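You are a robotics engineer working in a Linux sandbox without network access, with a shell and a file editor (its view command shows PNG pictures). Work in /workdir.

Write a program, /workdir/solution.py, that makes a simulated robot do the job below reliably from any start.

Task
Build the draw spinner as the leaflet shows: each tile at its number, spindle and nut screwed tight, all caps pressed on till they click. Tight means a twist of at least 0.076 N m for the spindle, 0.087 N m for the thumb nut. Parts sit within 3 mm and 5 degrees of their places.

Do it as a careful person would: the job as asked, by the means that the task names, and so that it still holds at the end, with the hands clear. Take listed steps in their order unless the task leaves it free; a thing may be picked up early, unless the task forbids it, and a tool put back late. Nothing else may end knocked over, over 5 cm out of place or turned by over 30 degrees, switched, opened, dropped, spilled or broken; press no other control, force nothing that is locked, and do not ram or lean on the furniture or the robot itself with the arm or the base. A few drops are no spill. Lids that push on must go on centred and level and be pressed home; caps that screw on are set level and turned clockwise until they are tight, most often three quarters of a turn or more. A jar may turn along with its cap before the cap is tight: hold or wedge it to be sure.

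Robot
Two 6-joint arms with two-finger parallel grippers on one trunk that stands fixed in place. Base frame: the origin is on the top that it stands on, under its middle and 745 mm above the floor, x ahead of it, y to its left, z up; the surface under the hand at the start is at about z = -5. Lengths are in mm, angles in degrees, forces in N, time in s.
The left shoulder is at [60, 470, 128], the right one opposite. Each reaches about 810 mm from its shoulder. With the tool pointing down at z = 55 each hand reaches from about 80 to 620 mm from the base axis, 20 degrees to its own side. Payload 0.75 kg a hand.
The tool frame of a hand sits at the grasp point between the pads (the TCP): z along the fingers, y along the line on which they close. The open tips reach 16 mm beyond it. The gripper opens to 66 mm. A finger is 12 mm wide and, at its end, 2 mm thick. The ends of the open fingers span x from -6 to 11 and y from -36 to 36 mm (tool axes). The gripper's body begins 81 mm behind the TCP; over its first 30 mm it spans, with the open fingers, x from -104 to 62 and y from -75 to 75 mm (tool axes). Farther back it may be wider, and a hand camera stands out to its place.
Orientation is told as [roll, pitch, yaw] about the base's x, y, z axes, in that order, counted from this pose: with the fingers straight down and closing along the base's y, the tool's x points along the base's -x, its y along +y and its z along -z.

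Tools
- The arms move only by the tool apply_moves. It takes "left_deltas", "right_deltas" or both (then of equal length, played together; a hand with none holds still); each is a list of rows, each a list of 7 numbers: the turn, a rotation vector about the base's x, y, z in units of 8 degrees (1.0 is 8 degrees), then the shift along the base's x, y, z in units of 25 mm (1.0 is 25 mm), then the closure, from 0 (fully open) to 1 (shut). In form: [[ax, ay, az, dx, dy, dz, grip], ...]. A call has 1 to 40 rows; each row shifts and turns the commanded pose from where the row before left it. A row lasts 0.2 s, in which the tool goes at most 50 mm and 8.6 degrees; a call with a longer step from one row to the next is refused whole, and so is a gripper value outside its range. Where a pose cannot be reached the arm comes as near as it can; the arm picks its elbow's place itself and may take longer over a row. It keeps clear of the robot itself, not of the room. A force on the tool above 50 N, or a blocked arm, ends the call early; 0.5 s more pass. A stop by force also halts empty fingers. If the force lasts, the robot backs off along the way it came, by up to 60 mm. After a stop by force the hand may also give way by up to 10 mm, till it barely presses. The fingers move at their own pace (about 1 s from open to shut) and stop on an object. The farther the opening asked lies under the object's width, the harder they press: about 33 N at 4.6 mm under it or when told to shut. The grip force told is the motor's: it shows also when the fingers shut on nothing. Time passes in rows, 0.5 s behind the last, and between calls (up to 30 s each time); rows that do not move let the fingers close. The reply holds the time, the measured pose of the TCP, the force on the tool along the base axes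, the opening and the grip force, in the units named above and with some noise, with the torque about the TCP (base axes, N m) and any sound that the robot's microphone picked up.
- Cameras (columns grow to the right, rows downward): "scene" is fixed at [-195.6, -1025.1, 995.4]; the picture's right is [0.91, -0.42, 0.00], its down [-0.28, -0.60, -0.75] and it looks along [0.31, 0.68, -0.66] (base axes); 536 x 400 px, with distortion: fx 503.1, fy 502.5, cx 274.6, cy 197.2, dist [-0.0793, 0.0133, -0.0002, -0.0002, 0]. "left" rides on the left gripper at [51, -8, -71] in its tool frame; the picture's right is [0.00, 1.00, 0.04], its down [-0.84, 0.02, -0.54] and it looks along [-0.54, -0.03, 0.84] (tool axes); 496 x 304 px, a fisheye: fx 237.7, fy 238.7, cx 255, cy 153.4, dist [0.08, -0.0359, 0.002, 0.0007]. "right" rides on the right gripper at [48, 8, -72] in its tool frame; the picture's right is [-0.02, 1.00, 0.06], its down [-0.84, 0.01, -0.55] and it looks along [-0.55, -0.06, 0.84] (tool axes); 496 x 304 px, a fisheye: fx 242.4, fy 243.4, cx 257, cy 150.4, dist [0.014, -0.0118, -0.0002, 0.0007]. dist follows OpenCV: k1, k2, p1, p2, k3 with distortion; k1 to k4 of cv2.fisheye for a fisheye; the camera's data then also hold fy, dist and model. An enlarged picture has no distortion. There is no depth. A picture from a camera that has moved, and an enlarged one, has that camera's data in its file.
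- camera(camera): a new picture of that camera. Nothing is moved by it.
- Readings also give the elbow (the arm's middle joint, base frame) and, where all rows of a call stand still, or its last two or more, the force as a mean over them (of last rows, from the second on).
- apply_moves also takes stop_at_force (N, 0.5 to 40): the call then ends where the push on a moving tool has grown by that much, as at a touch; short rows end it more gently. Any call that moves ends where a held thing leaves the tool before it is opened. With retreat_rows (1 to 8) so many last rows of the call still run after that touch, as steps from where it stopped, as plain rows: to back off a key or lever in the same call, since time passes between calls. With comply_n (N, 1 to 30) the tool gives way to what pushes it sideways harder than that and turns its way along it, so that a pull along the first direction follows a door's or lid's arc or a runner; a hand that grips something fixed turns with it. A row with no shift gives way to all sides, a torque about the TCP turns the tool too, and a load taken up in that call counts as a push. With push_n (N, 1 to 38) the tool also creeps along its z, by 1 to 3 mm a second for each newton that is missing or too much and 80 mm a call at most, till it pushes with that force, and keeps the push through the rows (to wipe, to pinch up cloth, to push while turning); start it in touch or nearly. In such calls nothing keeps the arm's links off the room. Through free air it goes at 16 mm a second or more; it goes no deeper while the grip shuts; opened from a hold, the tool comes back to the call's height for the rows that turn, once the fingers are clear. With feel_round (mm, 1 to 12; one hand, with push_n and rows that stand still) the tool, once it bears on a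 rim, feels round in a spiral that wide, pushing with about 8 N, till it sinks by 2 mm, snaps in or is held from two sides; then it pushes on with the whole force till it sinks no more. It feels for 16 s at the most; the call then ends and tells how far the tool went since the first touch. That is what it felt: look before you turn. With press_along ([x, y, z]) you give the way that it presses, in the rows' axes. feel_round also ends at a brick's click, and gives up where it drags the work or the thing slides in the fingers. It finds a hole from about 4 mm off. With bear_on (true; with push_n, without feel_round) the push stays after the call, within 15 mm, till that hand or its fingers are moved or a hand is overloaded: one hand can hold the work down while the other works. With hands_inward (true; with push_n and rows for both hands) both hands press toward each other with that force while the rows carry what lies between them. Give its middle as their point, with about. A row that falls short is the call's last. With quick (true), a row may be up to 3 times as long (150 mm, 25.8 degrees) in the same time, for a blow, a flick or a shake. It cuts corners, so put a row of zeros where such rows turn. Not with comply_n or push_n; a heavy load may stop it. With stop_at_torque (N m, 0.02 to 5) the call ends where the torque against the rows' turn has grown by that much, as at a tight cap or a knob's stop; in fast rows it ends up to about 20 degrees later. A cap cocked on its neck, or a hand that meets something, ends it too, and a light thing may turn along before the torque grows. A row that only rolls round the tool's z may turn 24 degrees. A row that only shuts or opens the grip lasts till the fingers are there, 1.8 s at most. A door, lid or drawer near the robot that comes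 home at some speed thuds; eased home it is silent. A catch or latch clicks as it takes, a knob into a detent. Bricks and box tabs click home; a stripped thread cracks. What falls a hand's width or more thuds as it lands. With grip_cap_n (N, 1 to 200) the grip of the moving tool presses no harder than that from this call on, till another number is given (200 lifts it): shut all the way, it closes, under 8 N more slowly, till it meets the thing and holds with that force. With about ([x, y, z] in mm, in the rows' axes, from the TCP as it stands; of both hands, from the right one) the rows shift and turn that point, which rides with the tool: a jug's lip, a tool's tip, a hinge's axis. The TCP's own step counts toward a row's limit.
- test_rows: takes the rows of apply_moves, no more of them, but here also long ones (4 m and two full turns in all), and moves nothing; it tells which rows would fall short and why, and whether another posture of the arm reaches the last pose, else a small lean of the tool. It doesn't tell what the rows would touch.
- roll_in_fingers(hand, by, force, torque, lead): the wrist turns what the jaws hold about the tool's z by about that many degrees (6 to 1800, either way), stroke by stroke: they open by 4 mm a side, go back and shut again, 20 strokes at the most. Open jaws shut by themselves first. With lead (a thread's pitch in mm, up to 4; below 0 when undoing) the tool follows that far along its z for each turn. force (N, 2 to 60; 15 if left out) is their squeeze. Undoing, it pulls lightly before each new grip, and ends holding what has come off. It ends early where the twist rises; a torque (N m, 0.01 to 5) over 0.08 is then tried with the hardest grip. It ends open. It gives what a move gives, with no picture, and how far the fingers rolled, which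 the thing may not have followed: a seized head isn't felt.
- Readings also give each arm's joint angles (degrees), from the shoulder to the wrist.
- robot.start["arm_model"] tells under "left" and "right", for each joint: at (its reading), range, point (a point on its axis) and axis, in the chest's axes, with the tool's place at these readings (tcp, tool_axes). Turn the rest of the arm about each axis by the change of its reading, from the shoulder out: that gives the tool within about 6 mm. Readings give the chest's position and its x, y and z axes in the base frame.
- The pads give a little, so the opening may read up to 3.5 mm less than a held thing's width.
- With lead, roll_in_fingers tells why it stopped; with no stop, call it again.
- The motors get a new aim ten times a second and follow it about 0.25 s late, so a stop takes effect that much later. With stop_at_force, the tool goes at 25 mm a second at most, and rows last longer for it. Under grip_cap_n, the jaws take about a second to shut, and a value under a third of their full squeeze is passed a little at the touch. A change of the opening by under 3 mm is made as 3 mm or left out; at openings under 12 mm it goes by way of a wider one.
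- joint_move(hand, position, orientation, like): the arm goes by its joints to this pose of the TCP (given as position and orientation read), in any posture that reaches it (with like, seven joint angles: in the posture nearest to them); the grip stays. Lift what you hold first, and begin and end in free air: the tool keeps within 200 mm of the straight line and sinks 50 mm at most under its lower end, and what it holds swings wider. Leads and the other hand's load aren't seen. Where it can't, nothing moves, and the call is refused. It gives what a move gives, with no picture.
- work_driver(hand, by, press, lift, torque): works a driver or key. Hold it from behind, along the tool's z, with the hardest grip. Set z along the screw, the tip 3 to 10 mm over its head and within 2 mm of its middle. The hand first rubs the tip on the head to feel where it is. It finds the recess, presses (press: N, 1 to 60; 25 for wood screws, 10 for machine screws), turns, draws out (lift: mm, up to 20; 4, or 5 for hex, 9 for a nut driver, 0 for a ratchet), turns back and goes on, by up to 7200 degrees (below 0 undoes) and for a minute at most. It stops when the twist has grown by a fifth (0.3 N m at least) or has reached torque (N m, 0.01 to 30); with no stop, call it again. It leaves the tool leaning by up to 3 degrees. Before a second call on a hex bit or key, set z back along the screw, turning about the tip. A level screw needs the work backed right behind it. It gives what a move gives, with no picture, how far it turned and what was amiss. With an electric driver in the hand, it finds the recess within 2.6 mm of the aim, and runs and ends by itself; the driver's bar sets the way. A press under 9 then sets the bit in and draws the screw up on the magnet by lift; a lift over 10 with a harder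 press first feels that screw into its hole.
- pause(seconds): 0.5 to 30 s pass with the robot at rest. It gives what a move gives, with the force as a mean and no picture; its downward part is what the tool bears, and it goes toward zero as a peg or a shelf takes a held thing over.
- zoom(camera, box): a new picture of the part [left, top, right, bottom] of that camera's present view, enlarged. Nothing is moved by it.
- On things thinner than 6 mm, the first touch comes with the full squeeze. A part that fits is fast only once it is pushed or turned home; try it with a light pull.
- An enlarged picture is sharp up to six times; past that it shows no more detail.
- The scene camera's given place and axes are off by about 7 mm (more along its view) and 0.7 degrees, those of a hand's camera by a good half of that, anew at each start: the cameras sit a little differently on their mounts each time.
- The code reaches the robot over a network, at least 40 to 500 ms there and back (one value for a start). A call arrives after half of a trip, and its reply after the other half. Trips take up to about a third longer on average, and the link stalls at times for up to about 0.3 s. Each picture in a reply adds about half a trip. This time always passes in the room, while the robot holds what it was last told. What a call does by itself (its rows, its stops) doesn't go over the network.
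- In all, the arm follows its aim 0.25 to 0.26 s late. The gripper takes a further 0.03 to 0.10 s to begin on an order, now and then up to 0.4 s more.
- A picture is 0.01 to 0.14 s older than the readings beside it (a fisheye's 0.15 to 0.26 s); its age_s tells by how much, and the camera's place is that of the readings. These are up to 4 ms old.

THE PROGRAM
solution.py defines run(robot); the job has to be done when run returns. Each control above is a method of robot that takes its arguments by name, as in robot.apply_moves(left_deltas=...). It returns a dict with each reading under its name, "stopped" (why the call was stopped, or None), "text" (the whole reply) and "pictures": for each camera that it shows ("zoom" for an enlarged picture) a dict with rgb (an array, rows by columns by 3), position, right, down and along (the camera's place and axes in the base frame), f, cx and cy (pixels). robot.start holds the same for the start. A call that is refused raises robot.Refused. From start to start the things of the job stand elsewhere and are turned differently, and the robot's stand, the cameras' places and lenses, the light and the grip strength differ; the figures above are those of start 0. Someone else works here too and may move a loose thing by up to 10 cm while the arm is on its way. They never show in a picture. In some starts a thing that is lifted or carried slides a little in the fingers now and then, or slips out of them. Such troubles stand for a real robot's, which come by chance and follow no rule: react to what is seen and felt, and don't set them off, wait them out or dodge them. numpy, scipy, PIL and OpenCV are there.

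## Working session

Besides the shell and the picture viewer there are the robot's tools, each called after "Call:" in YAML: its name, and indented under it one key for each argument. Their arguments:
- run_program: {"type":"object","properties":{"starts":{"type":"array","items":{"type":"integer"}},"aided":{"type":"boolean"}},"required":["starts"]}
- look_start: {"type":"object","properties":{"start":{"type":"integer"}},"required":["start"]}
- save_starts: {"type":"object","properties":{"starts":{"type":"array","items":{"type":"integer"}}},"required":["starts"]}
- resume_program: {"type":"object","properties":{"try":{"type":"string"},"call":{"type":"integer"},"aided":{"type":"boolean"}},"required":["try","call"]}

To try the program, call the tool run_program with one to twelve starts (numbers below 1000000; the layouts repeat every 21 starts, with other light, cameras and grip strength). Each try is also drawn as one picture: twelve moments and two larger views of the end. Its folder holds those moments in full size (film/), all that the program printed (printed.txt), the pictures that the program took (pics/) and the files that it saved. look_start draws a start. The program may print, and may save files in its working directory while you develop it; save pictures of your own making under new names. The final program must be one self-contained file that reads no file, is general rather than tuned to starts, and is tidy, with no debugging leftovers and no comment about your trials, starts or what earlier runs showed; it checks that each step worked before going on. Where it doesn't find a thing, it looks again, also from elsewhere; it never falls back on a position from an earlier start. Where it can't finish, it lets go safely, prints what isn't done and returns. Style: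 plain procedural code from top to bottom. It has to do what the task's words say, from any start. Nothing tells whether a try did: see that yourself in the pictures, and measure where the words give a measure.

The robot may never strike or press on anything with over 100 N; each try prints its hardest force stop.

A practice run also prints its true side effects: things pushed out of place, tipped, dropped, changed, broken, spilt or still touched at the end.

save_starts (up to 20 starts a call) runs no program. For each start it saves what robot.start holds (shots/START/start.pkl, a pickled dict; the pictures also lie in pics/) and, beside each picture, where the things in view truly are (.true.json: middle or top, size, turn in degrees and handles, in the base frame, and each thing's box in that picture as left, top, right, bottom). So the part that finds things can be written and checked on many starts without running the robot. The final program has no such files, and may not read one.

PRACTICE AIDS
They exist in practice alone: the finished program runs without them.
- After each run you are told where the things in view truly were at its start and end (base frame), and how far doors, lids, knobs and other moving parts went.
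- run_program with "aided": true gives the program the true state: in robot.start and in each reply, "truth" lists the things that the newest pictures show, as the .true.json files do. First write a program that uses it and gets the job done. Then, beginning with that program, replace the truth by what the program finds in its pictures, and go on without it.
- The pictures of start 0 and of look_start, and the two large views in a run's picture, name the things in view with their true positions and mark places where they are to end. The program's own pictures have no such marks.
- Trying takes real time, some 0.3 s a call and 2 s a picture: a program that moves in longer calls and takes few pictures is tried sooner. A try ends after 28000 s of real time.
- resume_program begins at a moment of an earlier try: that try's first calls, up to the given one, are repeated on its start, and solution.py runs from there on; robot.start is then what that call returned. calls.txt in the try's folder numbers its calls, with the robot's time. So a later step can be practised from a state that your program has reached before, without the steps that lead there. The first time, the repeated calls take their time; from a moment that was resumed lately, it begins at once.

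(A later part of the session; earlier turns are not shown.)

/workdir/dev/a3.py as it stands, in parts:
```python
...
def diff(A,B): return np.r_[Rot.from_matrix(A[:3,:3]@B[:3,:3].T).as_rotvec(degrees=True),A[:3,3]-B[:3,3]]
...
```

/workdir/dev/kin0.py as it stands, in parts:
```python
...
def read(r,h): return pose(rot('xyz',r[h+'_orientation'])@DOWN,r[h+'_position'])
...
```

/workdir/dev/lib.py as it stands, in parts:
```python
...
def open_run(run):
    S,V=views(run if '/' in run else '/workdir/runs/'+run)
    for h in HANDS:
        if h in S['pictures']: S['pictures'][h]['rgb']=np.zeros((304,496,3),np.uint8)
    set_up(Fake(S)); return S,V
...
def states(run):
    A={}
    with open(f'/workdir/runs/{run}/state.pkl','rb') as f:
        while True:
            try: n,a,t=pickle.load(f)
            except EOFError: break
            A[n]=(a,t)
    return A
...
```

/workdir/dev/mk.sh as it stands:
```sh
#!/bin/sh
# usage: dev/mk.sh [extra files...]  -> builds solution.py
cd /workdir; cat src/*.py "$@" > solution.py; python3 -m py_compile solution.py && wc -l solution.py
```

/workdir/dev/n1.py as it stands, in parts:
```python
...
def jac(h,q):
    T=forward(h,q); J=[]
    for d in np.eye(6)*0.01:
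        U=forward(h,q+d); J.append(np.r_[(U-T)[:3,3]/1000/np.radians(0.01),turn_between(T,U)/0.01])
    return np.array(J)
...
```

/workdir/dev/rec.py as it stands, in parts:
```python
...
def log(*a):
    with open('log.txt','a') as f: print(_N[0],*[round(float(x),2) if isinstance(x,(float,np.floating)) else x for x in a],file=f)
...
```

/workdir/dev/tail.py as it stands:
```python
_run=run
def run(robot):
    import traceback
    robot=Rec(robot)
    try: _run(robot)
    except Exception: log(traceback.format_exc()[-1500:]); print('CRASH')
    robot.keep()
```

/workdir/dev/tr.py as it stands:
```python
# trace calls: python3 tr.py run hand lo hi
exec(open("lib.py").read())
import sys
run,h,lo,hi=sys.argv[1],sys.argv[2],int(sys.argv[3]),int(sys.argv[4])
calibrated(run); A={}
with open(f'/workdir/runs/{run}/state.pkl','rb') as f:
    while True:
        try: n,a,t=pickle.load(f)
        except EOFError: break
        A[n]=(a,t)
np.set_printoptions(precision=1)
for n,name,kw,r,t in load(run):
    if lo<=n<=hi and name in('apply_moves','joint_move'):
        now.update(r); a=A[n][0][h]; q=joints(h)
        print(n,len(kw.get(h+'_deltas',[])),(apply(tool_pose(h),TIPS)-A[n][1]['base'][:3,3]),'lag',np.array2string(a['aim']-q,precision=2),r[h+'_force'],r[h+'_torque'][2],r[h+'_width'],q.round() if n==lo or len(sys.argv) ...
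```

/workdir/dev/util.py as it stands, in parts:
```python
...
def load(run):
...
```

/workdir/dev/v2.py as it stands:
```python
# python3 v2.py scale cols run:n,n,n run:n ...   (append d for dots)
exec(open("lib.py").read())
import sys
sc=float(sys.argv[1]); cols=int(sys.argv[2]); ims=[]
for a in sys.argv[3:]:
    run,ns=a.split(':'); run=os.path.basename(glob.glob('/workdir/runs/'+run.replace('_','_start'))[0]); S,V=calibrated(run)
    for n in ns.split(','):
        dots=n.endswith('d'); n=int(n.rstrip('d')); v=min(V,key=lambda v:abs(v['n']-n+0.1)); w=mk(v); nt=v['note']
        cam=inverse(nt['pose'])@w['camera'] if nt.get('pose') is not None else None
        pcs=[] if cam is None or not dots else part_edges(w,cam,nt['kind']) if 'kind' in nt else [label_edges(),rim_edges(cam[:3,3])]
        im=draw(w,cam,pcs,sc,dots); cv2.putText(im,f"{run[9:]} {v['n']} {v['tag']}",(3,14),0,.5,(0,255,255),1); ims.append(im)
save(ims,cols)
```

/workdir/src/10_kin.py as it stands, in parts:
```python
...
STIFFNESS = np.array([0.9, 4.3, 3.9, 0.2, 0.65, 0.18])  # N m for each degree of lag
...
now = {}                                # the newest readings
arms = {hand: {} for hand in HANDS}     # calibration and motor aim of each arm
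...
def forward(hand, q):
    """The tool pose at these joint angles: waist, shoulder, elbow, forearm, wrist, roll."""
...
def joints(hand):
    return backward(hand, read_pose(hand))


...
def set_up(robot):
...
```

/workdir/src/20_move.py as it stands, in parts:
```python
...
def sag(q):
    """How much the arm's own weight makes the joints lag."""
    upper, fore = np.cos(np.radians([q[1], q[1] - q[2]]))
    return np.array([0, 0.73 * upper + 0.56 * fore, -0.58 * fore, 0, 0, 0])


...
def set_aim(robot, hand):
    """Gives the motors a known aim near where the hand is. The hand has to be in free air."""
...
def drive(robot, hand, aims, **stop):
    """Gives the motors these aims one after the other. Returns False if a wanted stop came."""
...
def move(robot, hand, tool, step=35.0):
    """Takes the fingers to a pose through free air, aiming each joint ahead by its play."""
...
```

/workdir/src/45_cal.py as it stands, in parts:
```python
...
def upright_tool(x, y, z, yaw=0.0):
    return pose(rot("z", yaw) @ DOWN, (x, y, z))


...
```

```bash
cd /workdir && awk '/DONE stud cap 2/{p=1} p{print} /DONE stud cap 3/{exit}' runs/028_start42/log.txt | cut -c1-170 | head -70
```

```text
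469 DONE stud cap 2 781.3 [([-1.6, -2.1, 21.7], -88.0, 0)]
469 PLAN stud cap None right 70.15 70.15 lean 0 None [ 200.9 -230.5   -6.2] [401.1 -42.2  34.6]
474  close [ 0.  -0.  -0.   1.1 -1.2  0.5] 0.83 1.0
479  at [-1.7  0.3  0.1]
481  shut 15.0 32.9 [-0.3  0.1 -0.  -0.2  0.5 -0. ] 0.91 0.43
487  held 15.0 [ 0.2  1.   0.  -0.   0.  -0.1] 0.85 0.97 1.0
488  base [-0.  -0.1  0.1  0.1 -0.2 -0.2] [26 30 28 36]
494  over [2.2 0.2 1.8] 1.63
502  STUCK [ 3.7 -0.3 -2. ] [-7.0, -10.7, -2.1]
503  held 14.4 [  0.  -11.3  -0.   -4.9  -0.9   4.9] 0.13 0.56 0.79
503  STUCK [-1.6  1.2 -6.3] [-7.0, -10.7, -2.1]
508  held 14.4 [ 0. -0.  0.  0. -0.  0.] 0.85 0.71 0.89
509  base [-0.  -0.1  0.  -0.1  0.3 -0.4] [31 32 39 39]
513  over [ 0.  -0.2  1.1] 1.79
515  ON [-0.3 -0.7 -1.1] [3.1, 1.7, 3.1]
515  ON [-0.3 -0.7 -1.1] [3.1, 1.7, 3.1]
518  after [1.8 0.1 0. ] 0.02 1.0
521  after [-1.1 -2.5 -0. ] 0.09 1.0
523  after [-0.1  0.6 -0.2] 0.16 1.0
525  after [ 0.7 -3.  -0.5] 0.49 1.0
527  after [-1.8 -1.7  0.1] 0.06 1.0
529  after [-0.7 -1.2 -0. ] 0.07 1.0
530 TROUBLE the stud cap is not at its place [([-1.8, -8.5, 24.7], 114.0, 47)]
534 PLAN stud cap None right 70.87 70.87 lean 0 None [ 170.3 -223.8   -6.2] [401.1 -42.2  34.6]
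539  close [ 0.  -0.  -0.   0.7 -0.5  0.7] 0.85 1.0
545  at [-0.5  0.8  0.9]
547  shut 14.7 33.4 [-0.2 -0.4  0.  -0.8  0.6 -0.3] 0.94 0.42
553  held 14.7 [ 0.  0.  0. -0.  0. -0.] 0.88 0.94 0.95
554  base [-0.  -0.1 -0.   0.  -0.2 -0.2] [27 31 30 36]
560  over [ 4.1 -2.3  3. ] 1.63
562  STUCK [ 17.4 -11.9  -4.5] [9.3, 2.8, 10.1]
563  held 14.4 [-0. -0. -0. -0.  0. -0.] 0.06 0.11 0.26
563  STUCK [ 17.4 -11.9  -4.5] [9.3, 2.8, 10.1]
567  held 14.4 [-0.   8.9 -0.  -2.5 -0.1 -5.8] 0.06 0.15 0.82
568  base [ 0.  -0.1  0.   0.  -0.  -0.3] [27 30 26 32]
574  over [-2.4  0.1 -2.1] 1.62
580  STUCK [-1.9  0.8  5.1] [-3.9, -5.4, 2.6]
581  held 14.1 [ 0.1 -3.8 -0.  -0.7 -0.2 -1.1] 0.09 0.59 0.81
581  STUCK [-2.3  1.1  6.4] [-3.9, -5.4, 2.6]
584 BASE AGAIN [-0.3 -0.   0.  -0.4 -0.5  0.5]
588  held 14.1 [ 0.1 -0.5 -0.  -0.1  0.   0.1] 0.62 0.79 0.79
589  base [-0.  -0.1 -0.   0.5  0.6 -0.3] [17 21 32 32]
592  over [-0.4 -0.3 -1.2] 1.6
599  ON [0.5 0.2 2.7] [-5.2, -6.2, 3.6]
599  ON [0.5 0.2 2.7] [-5.2, -6.2, 3.6]
602  after [-2.7  1.9 -0.1] 0.06 1.0
605  after [1.9 1.4 0.2] 0.17 1.0
607  after [-3.1  1.9 -0.2] 0.19 1.0
609  after [-2.6 -1.3 -0.3] 0.2 1.0
611  after [ 2.3  1.5 -0. ] 0.17 1.0
613  after [1.9 2.  0.2] 0.14 1.0
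614 TROUBLE the stud cap is not at its place [([-16.6, 3.1, 22.7], 165.0, 86)]
618 PLAN stud cap None right 195.28 144.3 lean 10 None [  60.2 -317.    -6.3] [400.9 -42.1  34.6]
623  close [-0.  -0.  -0.   0.7 -1.   0.9] 0.88 1.0
630  at [-0.4  1.3  0.1]
632  shut 15.0 33.4 [-0.2 -0.6  0.  -0.4 -0.2  0.1] 0.94 0.44
638  held 14.7 [ 0.3 -0.2  0.   0.3  0.  -0.1] 0.69 0.88 0.86
639  base [-0.  -0.   0.  -0.1 -0.1 -0.1] [36 40 47 50]
645  over [-1.5  1.4 -2.5] 1.76
654  ON [ 0.2  0.7 -0.3] [-0.7, -1.1, 7.8]
654  ON [ 0.2  0.7 -0.3] [-0.7, -1.1, 7.8]
657  after [0.3 0.3 0.5] 0.69 1.0
661  base [-0.  -0.1 -0.1 -0.1 -0.2 -0.1] [23 24 24 26]
673  touch right lean 2.98 [-0.4 -0.3  0.6] 1.65
674   push 12 [-0.4 -0.2  0.3] [6.4, 6.2, 18.3]
675   push 18.0 [-0.7 -0.4  0.1] [6.2, 7.6, 22.2]
676 ! apply_moves heard: snap
676   push 24.0 [-0.7 -0.6 -0.8] [1.8, 1.5, 25.4]
676  PRESSED 24.0 [-0.7 -0.6 -0.8] [1.8, 1.5, 25.4] [-0.1  0.2  0.7  0.2 -0.7 -0. ]
679 DONE stud cap 3 1128.1 [([0.9, -3.4, 21.7], -83.0, 0)]
```

```bash
cd /workdir/dev && python3 tr.py 028_start42 right 484 515; echo; python3 tr.py 028_start42 right 550 564; grep -h " over " ../runs/028*/log.txt | tr '\n' ';'
```

```text
484 21 [65.5 48.2 45.5] lag [-0.27 -0.87 -1.35  0.05  0.87 -0.34] [-11.8, -11.9, -1.5] -0.11 15.0 [  50.   37.   42.    3.   85. -119.] [-0.   0.  -0.3  0.   0.4 -0. ]
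485 2 [64.7 49.2 35.2] lag [ 0.13 -0.73 -0.23  0.09  0.55  0.25] [2.5, 1.1, 3.3] 0.15 15.0  
486 0 [64.3 48.4 35.2] lag [ 0.02 -0.01 -0.25 -0.07  0.17  0.05] [-4.0, -3.7, -0.9] -0.03 15.0  
489 2 [64.3 49.8 35.2] lag [-0.42 -0.64 -0.47  0.29  0.11 -0.23] [-12.0, -12.5, -1.9] -0.08 15.0  
490 7 [63.  48.9 27.9] lag [ 0.15 -1.15 -0.67  0.13  0.65 -0.39] [2.7, 2.2, 2.9] -0.03 15.0  
491 7 [65.6 50.1 29.2] lag [ 0.11 -1.02 -0.21  0.28  0.35 -0.42] [0.6, 0.8, 4.2] -0.12 15.0  
492 7 [66.8 48.2 25.1] lag [ 0.45 -0.8  -0.45  0.02  0.64 -0.3 ] [-1.0, -1.6, 2.4] -0.1 15.0  
493 7 [64.8 47.9 26.6] lag [ 0.4  -0.62 -0.11  0.08 -0.09 -0.29] [-8.2, -9.9, -0.5] -0.14 15.0  
494 7 [67.3 49.9 29.8] lag [ 0.48 -0.86 -0.04  0.15  0.42 -0.25] [1.5, 0.8, 4.1] -0.1 15.0  
495 4 [67.9 50.5 23.6] lag [ 0.46 -0.76  0.5   0.23  0.03 -0.24] [1.6, 1.5, 5.4] -0.09 15.0  
496 3 [68.8 51.3 23.1] lag [ 0.49 -1.08  0.64  0.21  0.   -0.09] [6.7, 6.2, 11.9] -0.07 15.0  
497 2 [69.2 51.5 22.7] lag [ 0.49 -1.17  0.78  0.25 -0.09 -0.09] [6.4, 4.0, 13.6] -0.07 15.0  
498 2 [69.  51.7 22.5] lag [ 0.44 -1.53  0.45  0.32  0.16 -0.23] [6.9, 6.1, 12.5] -0.12 15.0  
499 2 [69.8 51.6 21. ] lag [ 0.5  -1.57  0.47  0.36  0.23 -0.17] [6.0, 4.4, 11.8] -0.09 15.0  
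500 2 [70.6 51.5 18.9] lag [ 0.57 -1.71  0.2   0.34  0.58 -0.06] [5.8, 5.2, 12.4] -0.08 14.7  
501 2 [70.5 51.  18.1] lag [ 0.57 -1.79  0.28  0.39  0.33 -0.06] [4.4, 2.7, 11.5] -0.07 14.7  
502 6 [68.7 49.4 15.7] lag [ 0.59 -0.8  -0.53  0.26  1.15 -0.02] [-7.0, -10.7, -2.1] -0.08 14.4  
504 6 [65.5 47.7 31. ] lag [ 0.39  0.96 -0.68  0.25  0.28  0.23] [2.1, -0.2, -5.9] 0.11 14.4  
505 2 [64.9 46.2 42.5] lag [-0.    0.75 -1.02  0.08  0.36  0.08] [-0.1, 0.3, -5.4] 0.06 14.4  
506 3 [68.1 46.9 40.3] lag [ 0.33  0.41 -0.4  -0.27  0.41  0.46] [11.6, 13.7, -0.1] 0.08 14.4  
507 0 [68.1 46.8 40.2] lag [-0.   -0.   -0.51  0.    0.37  0.02] [-0.2, 0.9, -1.0] 0.0 14.4  
510 2 [69.9 49.9 42.6] lag [ 0.13 -0.68 -0.49 -0.27  0.08  0.38] [-8.1, -12.0, -2.0] 0.08 14.4  
511 7 [69.4 49.2 33.9] lag [ 0.28 -0.22  0.69 -0.25 -0.21  0.24] [0.2, -1.2, 2.3] 0.08 14.4  
512 7 [68.4 49.2 34.7] lag [ 0.22 -0.43  0.48 -0.29  0.09  0.36] [-2.5, -2.8, 1.5] 0.14 14.4  
513 7 [68.9 48.2 34.9] lag [ 0.26 -0.59  0.33 -0.27  0.16  0.39] [2.2, 1.3, 3.2] 0.12 14.4  
514 4 [68.9 47.8 27.2] lag [ 0.3  -0.49  0.57 -0.31 -0.19  0.52] [-0.5, -1.7, 2.1] 0.08 14.4  
515 3 [68.5 47.7 22.3] lag [ 0.24 -0.6   0.29 -0.22  0.02  0.45] [3.1, 1.7, 3.1] 0.09 14.4  

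550 15 [64.3 50.3 46.6] lag [-0.05 -0.14  0.53 -0.12 -0.6  -0.05] [-11.1, -12.6, -2.6] -0.1 14.7 [  50.   36.   41.    3.   86. -118.] [ 0.1  0.1  0.3  0.1 -0.2  0.2]
551 2 [64.  50.4 38.5] lag [ 0.51  0.84  1.33 -0.02 -0.59  0.34] [9.3, 9.5, 0.7] 0.13 14.7  
552 0 [64.5 50.9 37.7] lag [0.12 0.11 0.23 0.05 0.1  0.2 ] [5.3, 6.3, 1.5] 0.07 14.7  
555 2 [61.9 50.5 35.4] lag [ 0.29 -0.51  0.49  0.11  0.04 -0.18] [2.5, 3.3, 4.2] -0.11 14.7  
556 7 [64.5 50.3 35.3] lag [ 0.55 -0.99  0.93 -0.16 -0.33  0.27] [-1.6, -2.9, 6.1] 0.12 14.7  
557 7 [63.9 51.7 34.9] lag [ 0.4  -1.7   0.66  0.27  0.38  0.22] [5.3, 5.1, 13.1] 0.12 14.7  
558 7 [61.2 51.8 35. ] lag [ 0.34 -2.09  0.61 -0.13  0.26  0.37] [0.4, -0.3, 13.6] 0.1 14.7  
559 7 [63.2 50.8 34.6] lag [ 0.39 -2.11  1.    0.08  0.01  0.41] [0.4, -0.7, 13.7] 0.13 14.7  
560 7 [66.6 47.6 32.5] lag [ 0.69 -2.3   0.65  0.56  0.39  0.33] [-3.6, -4.8, 15.0] 0.02 14.7  
561 4 [74.  43.1 27.4] lag [ 1.48 -2.23  1.31  0.82 -0.07  0.42] [6.9, 2.8, 17.3] 0.1 14.7  
562 3 [79.6 38.  14.7] lag [ 2.19 -1.52  1.    1.05  0.51  0.35] [9.3, 2.8, 10.1] 0.13 14.4  
564 8 [61.1 50.4 32.8] lag [ 0.25  1.28  0.15  0.2  -0.5  -0.05] [2.5, 2.0, -5.0] 0.11 14.4  
117  over [-0.5 -0.3  0.8] 1.07;158  over [ 0.7 -0.4  1.6] 1.69;225  over [-0.   0.2  0.5] 1.55;292  over [-0.2 -0.2 -0.3] 1.27;326  over [-0.3  0.1  0. ] 1.0;365  over [1.  0.5 0. ] 1.05;434  over [-0.2 -0.2 -2.4] 1.46;494  over [2.2 0.2 1.8] 1.63;513  over [ 0.  -0.2  1.1] 1.79;560  over [ 4.1 -2.3  3. ] 1.63;574  over [-2.4  0.1 -2.1] 1.62;592  over [-0.4 -0.3 -1.2] 1.6;645  over [-1.5  1.4 -2.5] 1.76;115  over [-2.1  1.  -2.4] 2.15;153  over [-0.1 -0.5  2.9] 1.78;192  over [-0.  -0.7 -1.1] 2.3;247  over [-0.4 -0.   0.4] 1.52;310  over [0.4 0.  0.3] 1.21;350  over [-0.4 -0.4  0.5] 1.24;410  over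 [-1.1 -0.9 -4.5] 1.8;473  over [-0.4 -2.2 -1.1] 2.17;522  over [-0.1 -0.1  0.1] 1.52;594  over [ 1.3  0.4 -0.1] 1.15;711  over [-0.9 -0.3  1.1] 1.51;811  over [-0.3  0.   0.1] 1.49;857  over [-0.4 -0.3  1.2] 1.5;899  over [ 0.2  0.4 -0.1] 2.02;972  over [1.7 0.5 1.2] 1.53;1070  over [ 0.2  0.4 -0.3] 1.5;
```

```bash
cd /workdir/dev && python3 v2.py 1.2 5 028_42:487d,503d,508d,518,553d,563d,567d,581d,588d,602
```

```text
(no output)
```

View /workdir/dev/out/a.png

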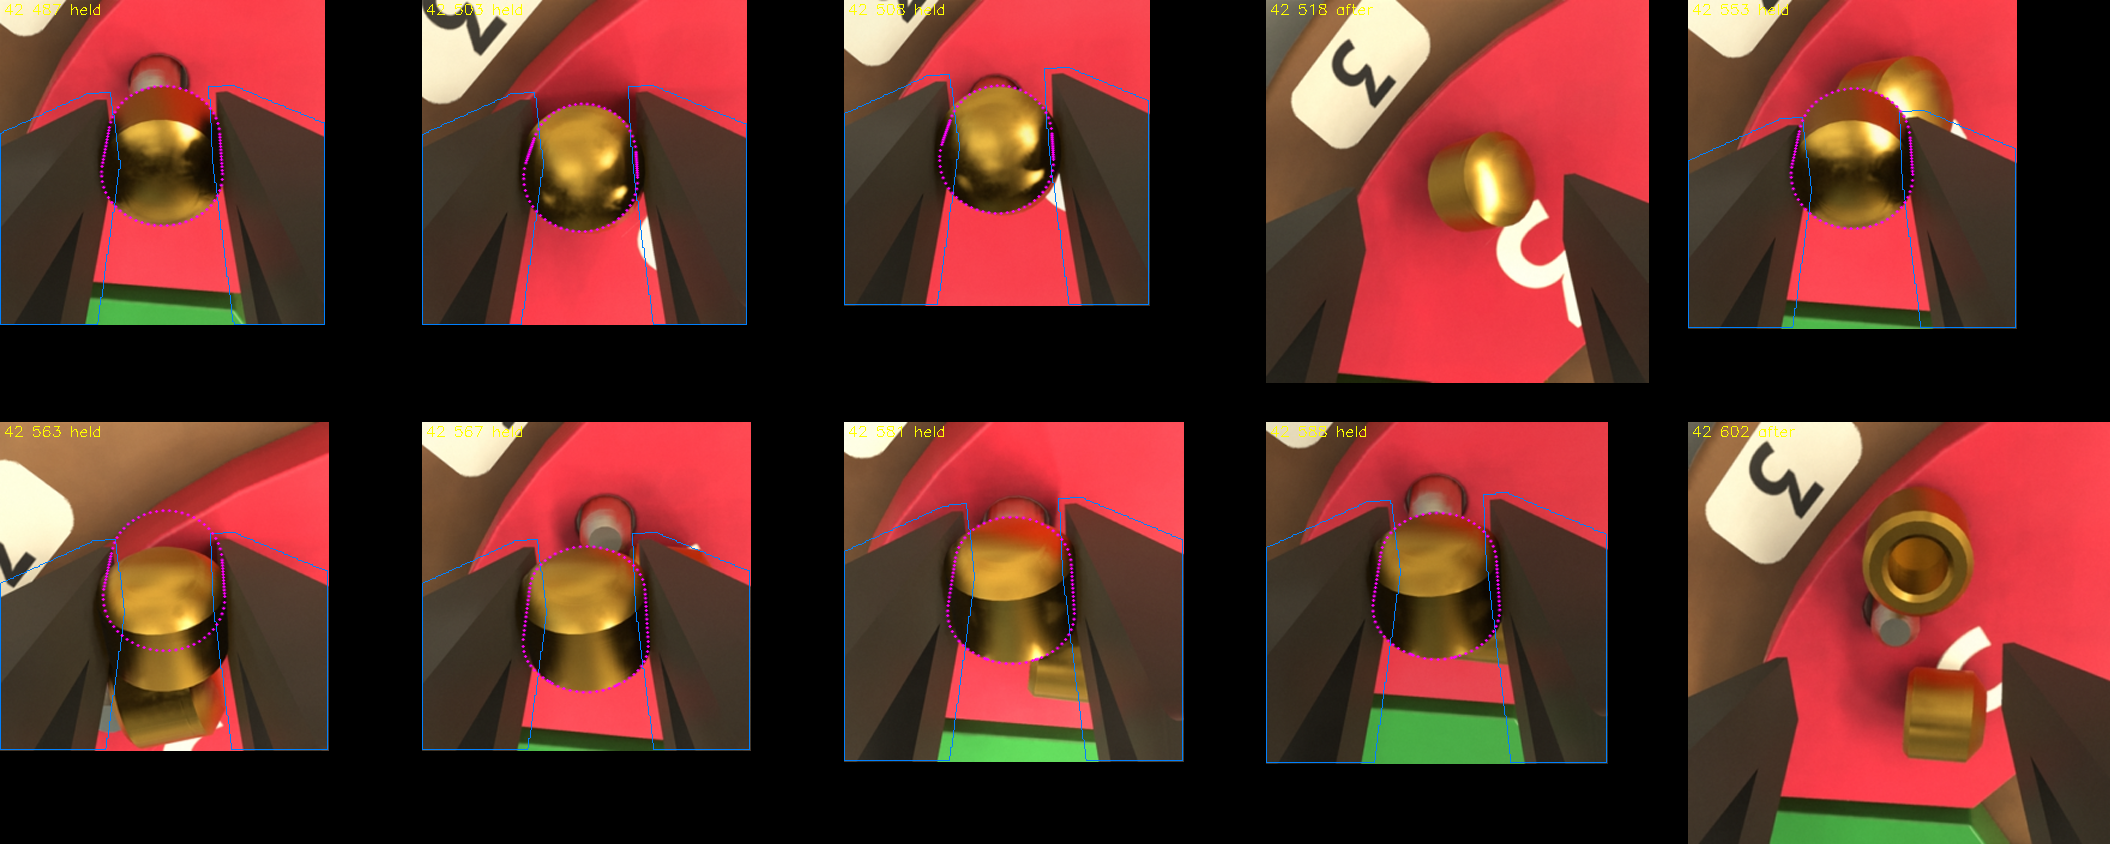

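```bash
cd /workdir/dev && cat ex9.py n1.py; head -c 2500 ../runs/027_start50/log.txt
```

```text
def jm(robot,hand,aim):
    tool = forward(hand, aim + sag(aim)); m = tool[:3, :3] @ DOWN
    angles = [heading((m[2, 2], m[2, 1])), -np.degrees(np.arcsin(m[2, 0])), heading(m[:, 0])]
    take_readings(robot.joint_move(hand=hand, position=tool[:3, 3].tolist(), orientation=angles, like=now[hand + "_joint angles"])); arms[hand]['aim']=aim
def run(robot):
    set_up(robot); h='right'; np.set_printoptions(precision=2)
    move(robot,h,upright_tool(330,-400,240)); move(robot,'left',upright_tool(330,400,260)); move(robot,h,upright_tool(300,10,160))
    q0=joints(h); d=np.array([-.5,.5,1,.3,-.5,1])
    for mode in ('rows1','rows4','jm','rows1','jm'):
        jm(robot,h,q0); L=[]; t=now['time']
        for k in range(1,19):
            if mode=='jm': jm(robot,h,q0+k*d)
            else: drive(robot,h,np.linspace(arms[h]['aim'],q0+k*d,int(mode[-1])+1)[1:])
            L.append(arms[h]['aim']-joints(h))
        L=np.array(L)[3:]; log(mode,L.mean(0),L.std(0),np.diff(L,axis=0).std(0),(now['time']-t)/18); log(L[:,2]); log(L[:,0])
    L=[]
    for k in range(10): drive(robot,h,[arms[h]['aim']]*3); L.append(arms[h]['aim']-joints(h))
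    log('still',np.std(L,0))
exec(open("lib.py").read())
import sys
def jac(h,q):
    T=forward(h,q); J=[]
    for d in np.eye(6)*0.01:
        U=forward(h,q+d); J.append(np.r_[(U-T)[:3,3]/1000/np.radians(0.01),turn_between(T,U)/0.01])
    return np.array(J)
def series(run,h):
    calibrated(run); A={}
    with open(f'/workdir/runs/{run}/state.pkl','rb') as f:
        while True:
            try: n,a,t=pickle.load(f)
            except EOFError: break
            A[n]=a
    out=[]
    for n,name,kw,r,t in load(run):
        if name=='apply_moves' and n>20 and n in A:
            now.update(r); q=joints(h); tau=jac(h,q)@np.r_[r[h+'_force'],r[h+'_torque']]
            out.append(np.r_[n,r['time'],h+'_deltas' in kw,q,A[n][h]['aim']-q,-tau/STIFFNESS])
    return np.array(out)
if __name__=='__main__':
    D=series(sys.argv[1],sys.argv[2])
    from PIL import Image
    im=np.full((6*150,1500,3),255,np.uint8)
    for j in range(6):
        cv2.line(im,(0,j*150+75),(1500,j*150+75),(200,200,200))
        for d in D:
            x=int(d[1]/D[-1,1]*1490); cv2.circle(im,(x,int(j*150+75-40*(d[9+j]-d[15+j]))),1,(0,0,255) if d[2] else (255,0,0),-1)
            if j==2: cv2.circle(im,(x,int(j*150+150-d[5]/3)),1,(0,160,0),-1)
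    cv2.imwrite('out/a.png',im)
22 rows1 [-0.3   0.95  0.33  0.03  0.06  0.32] [0.1  0.2  0.35 0.14 0.24 0.11] [0.15 0.24 0.43 0.23 0.33 0.12] 1.06
22 [ 1.2   0.3   0.43  0.38 -0.01  0.31  0.46  0.05  0.8   0.51  0.34 -0.18  0.38  0.22 -0.25]
22 [-0.23 -0.35 -0.16 -0.14 -0.31 -0.32 -0.51 -0.36 -0.26 -0.47 -0.24 -0.38 -0.17 -0.32 -0.3 ]
41 rows4 [-0.35  0.98  0.42  0.1  -0.12  0.3 ] [0.08 0.18 0.32 0.1  0.26 0.15] [0.11 0.27 0.49 0.12 0.42 0.22] 1.66
41 [ 0.81  0.08  0.92  0.81 -0.23  0.17  0.06  0.45  0.4   0.42  0.56  0.52  0.5   0.07  0.72]
41 [-0.36 -0.31 -0.41 -0.41 -0.33 -0.27 -0.37 -0.47 -0.25 -0.45 -0.43 -0.45 -0.26 -0.22 -0.31]
60 jm [-0.33  1.02  0.47  0.1  -0.03  0.35] [0.12 0.17 0.3  0.17 0.26 0.13] [0.19 0.27 0.47 0.23 0.4  0.21] 0.87
60 [ 1.09  0.28  0.51 -0.05  0.6   0.16  0.56  0.16  0.28  0.73  0.16  0.74  0.48  0.82  0.52]
60 [-0.39 -0.4  -0.21 -0.29 -0.15 -0.3  -0.24 -0.2  -0.5  -0.24 -0.47 -0.25 -0.53 -0.32 -0.44]
79 rows1 [-0.26  1.02  0.52  0.07 -0.09  0.31] [0.1  0.2  0.35 0.11 0.28 0.13] [0.15 0.29 0.51 0.17 0.46 0.15] 1.06
79 [ 0.62  0.64 -0.04  0.11  0.41  0.74 -0.2   0.71  0.22  1.02  0.78  0.75  0.94  0.42  0.66]
79 [-0.31 -0.3  -0.44 -0.23 -0.29 -0.35 -0.13 -0.29 -0.37 -0.17 -0.31 -0.06 -0.27 -0.19 -0.16]
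98 jm [-0.33  1.02  0.48  0.09 -0.01  0.35] [0.09 0.17 0.3  0.13 0.25 0.12] [0.13 0.31 0.53 0.18 0.46 0.16] 0.86
98 [ 0.67  0.2   0.74  0.1   0.75  0.39 -0.03  0.42  0.46  0.88  0.27  0.93  0.34  0.9   0.18]
98 [-0.31 -0.33 -0.3  -0.32 -0.16 -0.31 -0.55 -0.29 -0.2  -0.32 -0.3  -0.35 -0.31 -0.48 -0.4 ]
108 still [0. 0. 0. 0. 0. 0.]
```

```bash
cd /workdir && cat > dev/ex10.py <<'E'
def run(robot):
    set_up(robot); h='right'; np.set_printoptions(precision=2)
    move(robot,h,upright_tool(330,-400,240)); move(robot,'left',upright_tool(330,400,260))
    d=np.array([-.5,.5,1,.3,-.5,1])
    for s in (0.004,0.015,0.04,0.1,0.3,1):
        move(robot,h,upright_tool(300,10,160)); set_aim(robot,h)
        drive(robot,h,[arms[h]['aim']+k*d for k in (1,2,3)]); L=[]; F=[]
        for k in range(14):
            drive(robot,h,[arms[h]['aim']+s*d]*3)
            L.append(arms[h]['aim']-joints(h)); F.append(now[h+'_force'])
        L=np.array(L); log(s,L.mean(0),L.std(0),np.diff(L,axis=0).std(0),np.std(F,0)); log(L[:,2]); log(L[:,0]); log(np.array(F)[:,1])
E
dev/mk.sh dev/rec.py dev/ex10.py dev/tail.py
```

```text
1786 solution.py
```

Call:
run_program:
  starts: [42]
  aided: true

```text
start 42: the program ran to its end; ended at 161 s after 104 calls; force stops 0; side effects: none; picture: runs/029_start42/film.png
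truly, at the start (base frame, mm): yellow team tile middle [147.0, 90.0, 2.0], turned 39.0 degrees; green team tile middle [396.0, 376.0, 2.0], turned -73.0 degrees; red team tile middle [175.0, 331.0, 2.0], turned 67.0 degrees; blue team tile middle [498.0, 120.0, 2.0], turned 101.0 degrees; purple team tile middle [380.0, -400.0, 2.0], turned 45.0 degrees; ball bearing middle [245.0, -357.0, 0.0], turned 1.0 degrees; spinner arrow middle [327.0, 145.0, 5.0], turned -47.0 degrees; white spacer middle [115.0, -235.0, 0.0], turned -53.0 degrees; brass stud cap middle [110.0, -132.0, 2.0], turned -93.0 degrees; brass stud cap middle [202.0, -231.0, 2.0], turned -73.0 degrees; brass stud cap middle [171.0, -223.0, 2.0], turned 29.0 degrees; brass stud cap middle [60.0, -315.0, 2.0], turned -143.0 degrees; brass stud cap middle [362.0, -521.0, 2.0], turned -67.0 degrees; spindle middle [418.0, -234.0, 39.0], turned -88.0 degrees; thumb nut middle [360.0, -258.0, 1.0], turned -113.0 degrees; green end cap middle [196.0, -461.0, 4.0], turned 166.0 degrees
truly, at the end (base frame, mm): yellow team tile middle [147.0, 90.0, 2.0], turned 39.0 degrees; green team tile middle [396.0, 376.0, 2.0], turned -73.0 degrees; red team tile middle [175.0, 331.0, 2.0], turned 67.0 degrees; blue team tile middle [498.0, 120.0, 2.0], turned 101.0 degrees; purple team tile middle [380.0, -400.0, 2.0], turned 45.0 degrees; ball bearing middle [245.0, -357.0, 0.0], turned 1.0 degrees; spinner arrow middle [327.0, 145.0, 5.0], turned -47.0 degrees; white spacer middle [115.0, -235.0, 0.0], turned -53.0 degrees; brass stud cap middle [110.0, -132.0, 2.0], turned -93.0 degrees; brass stud cap middle [202.0, -231.0, 2.0], turned -73.0 degrees; brass stud cap middle [171.0, -223.0, 2.0], turned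 29.0 degrees; brass stud cap middle [60.0, -315.0, 2.0], turned -143.0 degrees; brass stud cap middle [362.0, -521.0, 2.0], turned -67.0 degrees; spindle middle [418.0, -234.0, 39.0], turned -88.0 degrees; thumb nut middle [360.0, -258.0, 1.0], turned -113.0 degrees; green end cap middle [196.0, -461.0, 4.0], turned 166.0 degrees
```

```bash
cd /workdir && cat runs/029_start42/log.txt
```

```text
19 0.0 [-0.16  1.11  0.56  0.04 -0.21  0.25] [0.01 0.06 0.08 0.03 0.15 0.25] [0.   0.04 0.06 0.01 0.09 0.15] [4.34 7.56 2.77]
19 [0.51 0.51 0.57 0.57 0.63 0.63 0.63 0.64 0.64 0.65 0.45 0.45 0.46 0.46]
19 [-0.15 -0.15 -0.16 -0.16 -0.15 -0.15 -0.15 -0.15 -0.16 -0.16 -0.16 -0.16 -0.16 -0.17]
19 [-3.4 -3.8  9.   9.6 18.7 19.4 10.2 10.2  9.2 10.7 19.  19.1 18.2 18.8]
36 0.01 [-0.39  0.91  0.21  0.07 -0.03  0.2 ] [0.04 0.18 0.3  0.05 0.14 0.21] [0.01 0.08 0.16 0.01 0.13 0.14] [ 5.89 11.28  4.43]
36 [ 0.64  0.5   0.52  0.53  0.55  0.38  0.4  -0.14 -0.2  -0.08 -0.06 -0.05 -0.03 -0.02]
36 [-0.35 -0.34 -0.35 -0.36 -0.36 -0.37 -0.37 -0.36 -0.39 -0.41 -0.42 -0.43 -0.44 -0.44]
36 [18.7 19.3 18.2 18.7 19.7 18.2 17.8 17.9 -5.1 -4.4 -4.5 -3.9 -4.2 -3.1]
53 0.04 [-0.3   1.14  0.65  0.05 -0.27  0.32] [0.06 0.05 0.13 0.06 0.14 0.1 ] [0.03 0.03 0.1  0.02 0.09 0.08] [2.4  4.66 1.74]
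53 [0.74 0.43 0.49 0.53 0.51 0.55 0.59 0.64 0.68 0.72 0.73 0.79 0.83 0.87]
53 [-0.22 -0.24 -0.27 -0.29 -0.22 -0.24 -0.26 -0.29 -0.31 -0.33 -0.33 -0.35 -0.41 -0.43]
53 [17.9 19.3 18.1 18.2  9.1  8.8 16.  11.   9.8 10.7  3.5 10.9 17.1 17. ]
70 0.1 [-0.28  1.05  0.45  0.04 -0.11  0.4 ] [0.07 0.27 0.42 0.06 0.36 0.07] [0.05 0.24 0.42 0.06 0.35 0.11] [2.07 3.55 1.31]
70 [ 0.72  0.73  0.77  0.59  0.6   0.84  0.91  1.13 -0.32 -0.09 -0.04  0.06  0.16  0.26]
70 [-0.3  -0.35 -0.34 -0.31 -0.35 -0.36 -0.35 -0.34 -0.19 -0.19 -0.15 -0.2  -0.25 -0.23]
70 [10.  17.2  8.7  9.2 13.8  9.9 14.9 15.  12.8 10.4  8.7  7.9  6.9  3.6]
87 0.3 [-0.34  0.97  0.41  0.16 -0.04  0.37] [0.06 0.16 0.33 0.14 0.2  0.07] [0.06 0.15 0.28 0.16 0.19 0.1 ] [1.54 2.85 1.15]
87 [ 0.19  0.28  0.18  0.48  0.59 -0.17  0.12  0.02  0.23  0.56  0.84  0.77  0.72  0.95]
87 [-0.31 -0.33 -0.24 -0.36 -0.4  -0.46 -0.39 -0.32 -0.23 -0.31 -0.34 -0.35 -0.37 -0.38]
87 [16.3 17.9 10.9 14.6 17.9 18.3  8.5 16.9 13.2 16.6 12.8 17.  16.9 17.3]
104 1 [-0.29  1.12  0.67  0.12 -0.18  0.37] [0.06 0.17 0.26 0.12 0.14 0.12] [0.09 0.17 0.28 0.2  0.22 0.13] [1.63 2.42 0.89]
104 [0.32 0.74 0.62 0.82 1.01 1.2  1.   0.47 0.7  0.35 0.74 0.55 0.38 0.45]
104 [-0.32 -0.34 -0.22 -0.35 -0.27 -0.33 -0.27 -0.32 -0.47 -0.27 -0.25 -0.23 -0.23 -0.27]
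104 [ 7.7 17.9 17.3 14.5 17.3 17.8 16.3 15.2 15.8 15.6 15.  14.9 15.1 14.2]
```

```bash
cd /workdir/dev && cat > n2.py <<'E'
exec(open("n1.py").read().split("def series")[0])
run,h=sys.argv[1],sys.argv[2]; open_run(run); A=states(run); np.set_printoptions(precision=2,floatmode='fixed',sign=' ')
for n,name,kw,r,t in load(run):
    if name=='apply_moves' and int(sys.argv[3])<=n<=int(sys.argv[4]):
        now.update(r); q=joints(h); tau=jac(h,q)@np.r_[r[h+'_force'],r[h+'_torque']]; a=A[n][0][h]['aim']
        if n==int(sys.argv[3]): q0=q; print(q0, r['text'])
        print(n,q-q0,-tau/STIFFNESS,q-tau/STIFFNESS-a)
E
python3 n2.py 029_start42 right 5 19; python3 n2.py 029_start42 right 56 70 | tail -15
```

```text
[ 62.27  38.38  32.25   1.12  97.07  66.00] time: 10.9
left_position: [329.5, 400.6, 259.5]
left_orientation: [0.4, 0.1, -0.4]
left_force: [7.4, -3.9, 3.8]
left_torque: [-0.06, -0.06, 0.12]
left_width: 65.9
left_grip_force: 0.0
left_joint angles: [14.6, -15.0, 0.0, 100.0, -0.3, 95.2, 14.2]
left_elbow: [41.0, 475.1, 433.0]
right_position: [305.7, 5.1, 150.3]
right_orientation: [-0.4, 1.4, -3.6]
right_force: [9.4, 20.3, 3.2]
right_torque: [-0.13, 0.02, 0.1]
right_width: 65.9
right_grip_force: 0.1
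right_joint angles: [62.2, 40.4, 0.0, 43.5, 1.2, 97.1, 65.9]
right_elbow: [171.9, -257.8, 318.1]
right joints allow a turn about the tool's z of: [100.0, -240.0]
chest position: [0.3, -0.1, 128.0]
chest axes: [[1.0, 0.0, 0.0], [0.0, 1.0, 0.0], [0.0, 0.0, 1.0]]
5 [ 0.00  0.00  0.00  0.00  0.00  0.00] [-0.68 -0.25  1.17 -0.97  6.66  0.54] [-0.54 -1.41  0.59 -0.97  6.89 -0.10]
6 [ 0.00  0.05  0.08  0.01  0.20  0.00] [-0.55  0.45 -0.45 -0.35 -1.04  0.51] [-0.39 -0.65 -0.96 -0.34 -0.61 -0.13]
7 [ 0.00  0.05  0.08  0.01  0.20  0.00] [-0.82  0.49 -0.50 -0.87 -1.25  0.84] [-0.67 -0.62 -1.01 -0.87 -0.81  0.20]
8 [ 0.01  0.02  0.02  0.01  0.22  0.01] [-0.48 -0.07  0.48 -0.28  2.82  0.70] [-0.32 -1.21 -0.09 -0.27  3.28  0.05]
9 [ 0.01  0.02  0.02  0.01  0.22  0.01] [-0.44  0.03  0.46 -0.32  3.09  0.71] [-0.27 -1.11 -0.11 -0.32  3.56  0.06]
10 [-0.01  0.01 -0.02 -0.04 -0.11  0.59] [-0.48 -0.28  1.11 -0.91  6.18  0.66] [-0.34 -1.43  0.49 -0.97  6.32  0.58]
11 [-0.01  0.01 -0.02 -0.04 -0.11  0.59] [-0.07 -0.32  1.20 -0.47  6.57  0.83] [ 0.08 -1.48  0.57 -0.53  6.71  0.75]
12 [-0.01  0.01 -0.02 -0.04 -0.11  0.59] [-0.21  0.06  0.49 -0.67  3.57  0.62] [-0.06 -1.10 -0.14 -0.72  3.71  0.54]
13 [-0.01  0.01 -0.02 -0.04 -0.11  0.59] [-0.24  0.02  0.52 -0.49  3.59  0.73] [-0.08 -1.14 -0.12 -0.54  3.73  0.64]
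14 [-0.01  0.01 -0.02 -0.04 -0.11  0.59] [ 0.29 -0.03  0.52  0.14  3.39  0.51] [ 0.45 -1.20 -0.12  0.08  3.53  0.42]
15 [-0.01  0.01 -0.02 -0.04 -0.11  0.59] [-0.50 -0.04  0.57 -1.06  3.67  0.56] [-0.34 -1.20 -0.08 -1.12  3.81  0.47]
16 [-0.01  0.15  0.18 -0.04 -0.17  0.59] [ 0.12 -0.30  1.16 -0.05  6.39  0.65] [ 0.28 -1.32  0.72 -0.11  6.48  0.55]
17 [-0.01  0.15  0.18 -0.04 -0.17  0.59] [-0.45 -0.44  1.23 -1.22  6.27  0.71] [-0.28 -1.46  0.78 -1.28  6.36  0.61]
18 [-0.01  0.15  0.18 -0.04 -0.17  0.59] [ 0.20 -0.37  1.18  0.18  6.21  0.82] [ 0.36 -1.40  0.72  0.12  6.30  0.72]
19 [-0.01  0.15  0.18 -0.04 -0.17  0.59] [ 0.44 -0.33  1.18  0.46  6.42  0.66] [ 0.60 -1.36  0.72  0.40  6.52  0.54]
56 [ 0.00  0.00  0.00  0.00  0.00  0.00] [ 0.01  0.08  0.43  0.00  3.28  0.62] [ 0.26 -1.03 -0.07  0.11  3.40  0.31]
57 [-0.00 -0.06 -0.11 -0.04  0.14  0.09] [ 0.06  0.10  0.47  0.01  3.56  0.28] [ 0.36 -1.13 -0.25  0.06  3.87 -0.04]
58 [-0.00 -0.01 -0.03 -0.09 -0.03  0.09] [ 0.36 -0.24  1.04  0.49  5.85  0.27] [ 0.71 -1.47  0.31  0.45  6.04 -0.16]
59 [-0.06  0.04  0.04 -0.09 -0.04  0.33] [-0.89  0.00  0.43 -1.16  3.01  0.45] [-0.55 -1.22 -0.33 -1.23  3.24  0.17]
60 [-0.15  0.09  0.31 -0.04 -0.14  0.35] [-0.25  0.10  0.42 -0.04  3.30  0.50] [ 0.05 -1.12 -0.17 -0.08  3.48  0.14]
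61 [-0.15  0.18  0.40 -0.04 -0.14  0.34] [-0.78 -0.10  0.77 -0.99  4.79  0.51] [-0.43 -1.28  0.17 -1.06  5.02  0.04]
62 [-0.19  0.12  0.27 -0.02  0.16  0.60] [-0.55  0.05  0.49 -0.33  3.55  0.73] [-0.19 -1.24 -0.35 -0.42  4.13  0.42]
63 [-0.26  0.14  0.29 -0.02  0.15  0.64] [-0.69 -0.07  0.78 -0.67  4.80  0.81] [-0.34 -1.39 -0.13 -0.79  5.41  0.44]
64 [-0.32  0.07  0.17 -0.02  0.21  0.68] [-0.20 -0.21  0.90  0.03  5.03  0.54] [ 0.14 -1.65 -0.23 -0.11  5.75  0.11]
65 [-0.52  0.96  1.72  0.22 -1.02  0.79] [-0.35 -0.02  0.68 -0.24  4.28  0.32] [-0.17 -0.63  1.00 -0.18  3.83 -0.10]
66 [-0.56  0.92  1.59  0.22 -0.93  0.85] [-0.45  0.03  0.53 -0.37  3.71  0.46] [-0.26 -0.66  0.63 -0.34  3.40 -0.01]
67 [-0.66  0.92  1.64  0.22 -0.97  1.05] [-0.48  0.10  0.39 -0.21  3.06  0.56] [-0.34 -0.64  0.43 -0.21  2.75  0.20]
68 [-0.66  0.92  1.64  0.22 -0.97  1.05] [ 0.08 -0.09  0.50  0.53  2.99  0.68] [ 0.28 -0.88  0.44  0.50  2.73  0.22]
69 [-0.66  0.92  1.64  0.22 -0.97  1.05] [ 0.15  0.06  0.36  0.54  2.71  0.68] [ 0.40 -0.78  0.20  0.48  2.50  0.12]
70 [-0.72  0.94  1.64  0.24 -0.74  1.39] [-0.79  0.25  0.03 -0.97  1.29  0.79] [-0.56 -0.62 -0.23 -1.04  1.37  0.47]
```

```bash
cd /workdir/dev && cat > n3.py <<'E'
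exec(open("lib.py").read())
import sys
run,h=sys.argv[1],sys.argv[2]; open_run(run); A=states(run); np.set_printoptions(precision=2,floatmode='fixed',sign=' ')
for n,name,kw,r,t in load(run):
    if name=='apply_moves' and int(sys.argv[3])<=n<=int(sys.argv[4]):
        now.update(r); q=joints(h); a=A[n][0][h]['aim']; T=forward(h,a+sag(a))
        print(n,r[h+'_joint angles'],r[h+'_position'],r[h+'_orientation'],T[:3,3],r[h+'_force'],r[h+'_torque'],r['time'])
E
python3 n3.py 029_start42 right 5 19; python3 n3.py 029_start42 right 56 70
```

```text
5 [62.2, 40.4, 0.0, 43.5, 1.2, 97.1, 65.9] [305.7, 5.1, 150.3] [-0.4, 1.4, -3.6] [ 306.66    4.03  171.50] [9.4, 20.3, 3.2] [-0.13, 0.02, 0.1] 10.9
6 [62.2, 40.4, 0.0, 43.5, 1.2, 97.3, 65.9] [305.2, 4.3, 150.4] [-0.6, 1.5, -3.6] [ 306.67    4.02  171.50] [-2.6, -3.4, -4.1] [0.1, -0.13, 0.09] 12.5
7 [62.2, 40.4, 0.0, 43.5, 1.2, 97.3, 65.9] [305.2, 4.3, 150.4] [-0.6, 1.5, -3.6] [ 306.68    4.01  171.50] [-3.2, -3.8, -4.4] [0.11, -0.1, 0.15] 14.1
8 [62.2, 40.4, 0.0, 43.5, 1.2, 97.3, 65.9] [305.2, 4.4, 150.4] [-0.6, 1.5, -3.6] [ 306.69    4.00  171.50] [4.0, 9.0, 1.2] [-0.15, -0.02, 0.13] 15.6
9 [62.2, 40.4, 0.0, 43.5, 1.2, 97.3, 65.9] [305.2, 4.4, 150.4] [-0.6, 1.5, -3.6] [ 306.70    3.99  171.49] [4.4, 9.6, 0.4] [-0.11, -0.01, 0.13] 17.2
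10 [62.2, 40.4, 0.0, 43.5, 1.1, 96.9, 66.5] [306.1, 5.4, 150.5] [-0.3, 1.3, -4.2] [ 306.71    3.98  171.49] [9.0, 18.7, 3.3] [-0.09, 0.07, 0.12] 18.7
11 [62.2, 40.4, 0.0, 43.5, 1.1, 96.9, 66.5] [306.1, 5.4, 150.5] [-0.3, 1.3, -4.2] [ 306.72    3.96  171.49] [10.2, 19.4, 3.7] [-0.05, 0.11, 0.15] 20.3
12 [62.2, 40.4, 0.0, 43.5, 1.1, 96.9, 66.5] [306.1, 5.4, 150.5] [-0.3, 1.3, -4.2] [ 306.73    3.95  171.49] [5.1, 10.2, -0.1] [0.08, 0.05, 0.11] 21.8
13 [62.2, 40.4, 0.0, 43.5, 1.1, 96.9, 66.5] [306.1, 5.4, 150.5] [-0.3, 1.3, -4.2] [ 306.75    3.94  171.48] [5.1, 10.2, 0.2] [0.07, 0.01, 0.13] 23.6
14 [62.2, 40.4, 0.0, 43.5, 1.1, 96.9, 66.5] [306.1, 5.4, 150.5] [-0.3, 1.3, -4.2] [ 306.76    3.93  171.48] [5.5, 9.2, 0.6] [0.1, 0.04, 0.09] 25.1
15 [62.2, 40.4, 0.0, 43.5, 1.1, 96.9, 66.5] [306.1, 5.4, 150.5] [-0.3, 1.3, -4.2] [ 306.77    3.92  171.48] [4.8, 10.7, 0.7] [0.07, 0.03, 0.1] 26.7
16 [62.2, 40.2, 0.0, 43.7, 1.1, 96.9, 66.5] [305.9, 5.0, 150.8] [-0.3, 1.3, -4.2] [ 306.78    3.91  171.48] [10.3, 19.0, 3.6] [-0.11, 0.11, 0.12] 28.2
17 [62.2, 40.2, 0.0, 43.7, 1.1, 96.9, 66.5] [305.9, 5.0, 150.8] [-0.3, 1.3, -4.2] [ 306.79    3.90  171.47] [9.3, 19.1, 4.7] [-0.09, 0.15, 0.13] 29.8
18 [62.2, 40.2, 0.0, 43.7, 1.1, 96.9, 66.5] [305.9, 5.0, 150.8] [-0.3, 1.3, -4.2] [ 306.80    3.88  171.47] [10.1, 18.2, 4.1] [-0.08, 0.08, 0.15] 31.4
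19 [62.2, 40.2, 0.0, 43.7, 1.1, 96.9, 66.5] [305.9, 5.0, 150.8] [-0.3, 1.3, -4.2] [ 306.81    3.87  171.47] [10.8, 18.8, 3.8] [-0.1, 0.11, 0.12] 33.0
56 [62.3, 40.3, 0.0, 43.5, 0.9, 96.8, 66.5] [306.3, 5.5, 150.8] [-0.2, 1.1, -4.1] [ 308.42    3.62  172.02] [4.8, 8.8, -0.5] [0.13, -0.04, 0.11] 88.0
57 [62.3, 40.3, 0.0, 43.5, 0.9, 96.9, 66.5] [306.4, 5.3, 150.8] [-0.3, 1.1, -4.2] [ 308.68    3.33  171.97] [5.4, 10.0, -0.4] [0.05, 0.0, 0.05] 89.5
58 [62.3, 40.3, 0.0, 43.5, 0.9, 96.8, 66.5] [306.7, 5.5, 150.8] [-0.2, 1.0, -4.2] [ 308.94    3.04  171.91] [9.7, 17.2, 3.0] [-0.11, 0.07, 0.05] 91.1
59 [62.2, 40.3, 0.0, 43.5, 0.9, 96.8, 66.8] [307.1, 5.1, 151.0] [-0.2, 1.0, -4.5] [ 309.19    2.75  171.85] [3.0, 8.7, 0.1] [0.1, -0.11, 0.08] 92.7
60 [62.1, 40.3, 0.0, 43.7, 0.9, 96.8, 66.8] [307.4, 4.4, 150.0] [-0.3, 1.1, -4.6] [ 309.45    2.46  171.79] [4.5, 9.2, -0.6] [0.06, -0.1, 0.09] 94.3
61 [62.1, 40.2, 0.0, 43.8, 0.9, 96.7, 66.8] [307.3, 4.1, 150.4] [-0.3, 1.1, -4.6] [ 309.70    2.18  171.73] [5.9, 13.8, 1.2] [0.09, -0.11, 0.09] 95.8
62 [62.1, 40.2, 0.0, 43.8, 0.9, 96.9, 67.1] [307.3, 3.4, 150.6] [-0.5, 1.2, -4.9] [ 309.96    1.89  171.67] [4.4, 9.9, -0.2] [0.09, -0.15, 0.13] 97.4
63 [62.0, 40.2, 0.0, 43.8, 0.9, 96.9, 67.1] [307.8, 3.1, 150.6] [-0.5, 1.2, -5.0] [ 310.21    1.59  171.61] [6.8, 14.9, 1.5] [-0.16, 0.0, 0.15] 99.0
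64 [62.0, 40.2, 0.0, 43.8, 0.9, 96.9, 67.1] [308.4, 3.0, 150.6] [-0.5, 1.2, -5.1] [ 310.47    1.30  171.55] [7.7, 15.0, 2.6] [-0.11, -0.02, 0.1] 100.5
65 [61.8, 39.3, 0.0, 45.2, 1.2, 95.8, 67.3] [309.0, 1.9, 150.8] [0.1, 1.2, -5.4] [ 310.72    1.01  171.49] [6.2, 12.8, 0.9] [-0.08, -0.04, 0.06] 102.1
66 [61.7, 39.3, 0.0, 45.2, 1.2, 95.8, 67.3] [309.4, 1.8, 151.1] [0.1, 1.2, -5.5] [ 310.97    0.72  171.44] [4.8, 10.4, 0.0] [0.08, -0.12, 0.08] 103.7
67 [61.6, 39.3, 0.0, 45.2, 1.2, 95.9, 67.5] [310.2, 1.4, 150.9] [0.1, 1.2, -5.8] [ 311.22    0.43  171.38] [3.9, 8.7, -0.6] [0.03, -0.13, 0.1] 105.3
68 [61.6, 39.3, 0.0, 45.2, 1.2, 95.9, 67.5] [310.2, 1.4, 150.9] [0.1, 1.2, -5.8] [ 311.48    0.14  171.32] [4.6, 7.9, 0.9] [0.08, -0.11, 0.12] 106.8
69 [61.6, 39.3, 0.0, 45.2, 1.2, 95.9, 67.5] [310.2, 1.4, 150.9] [0.1, 1.2, -5.8] [311.73  -0.16 171.26] [4.2, 6.9, -0.4] [0.12, -0.1, 0.12] 108.4
70 [61.5, 39.3, 0.0, 45.2, 1.2, 96.0, 67.9] [310.3, 0.4, 151.1] [-0.1, 1.3, -6.2] [311.98  -0.45 171.20] [0.7, 3.6, -2.1] [0.11, -0.09, 0.14] 109.9
```

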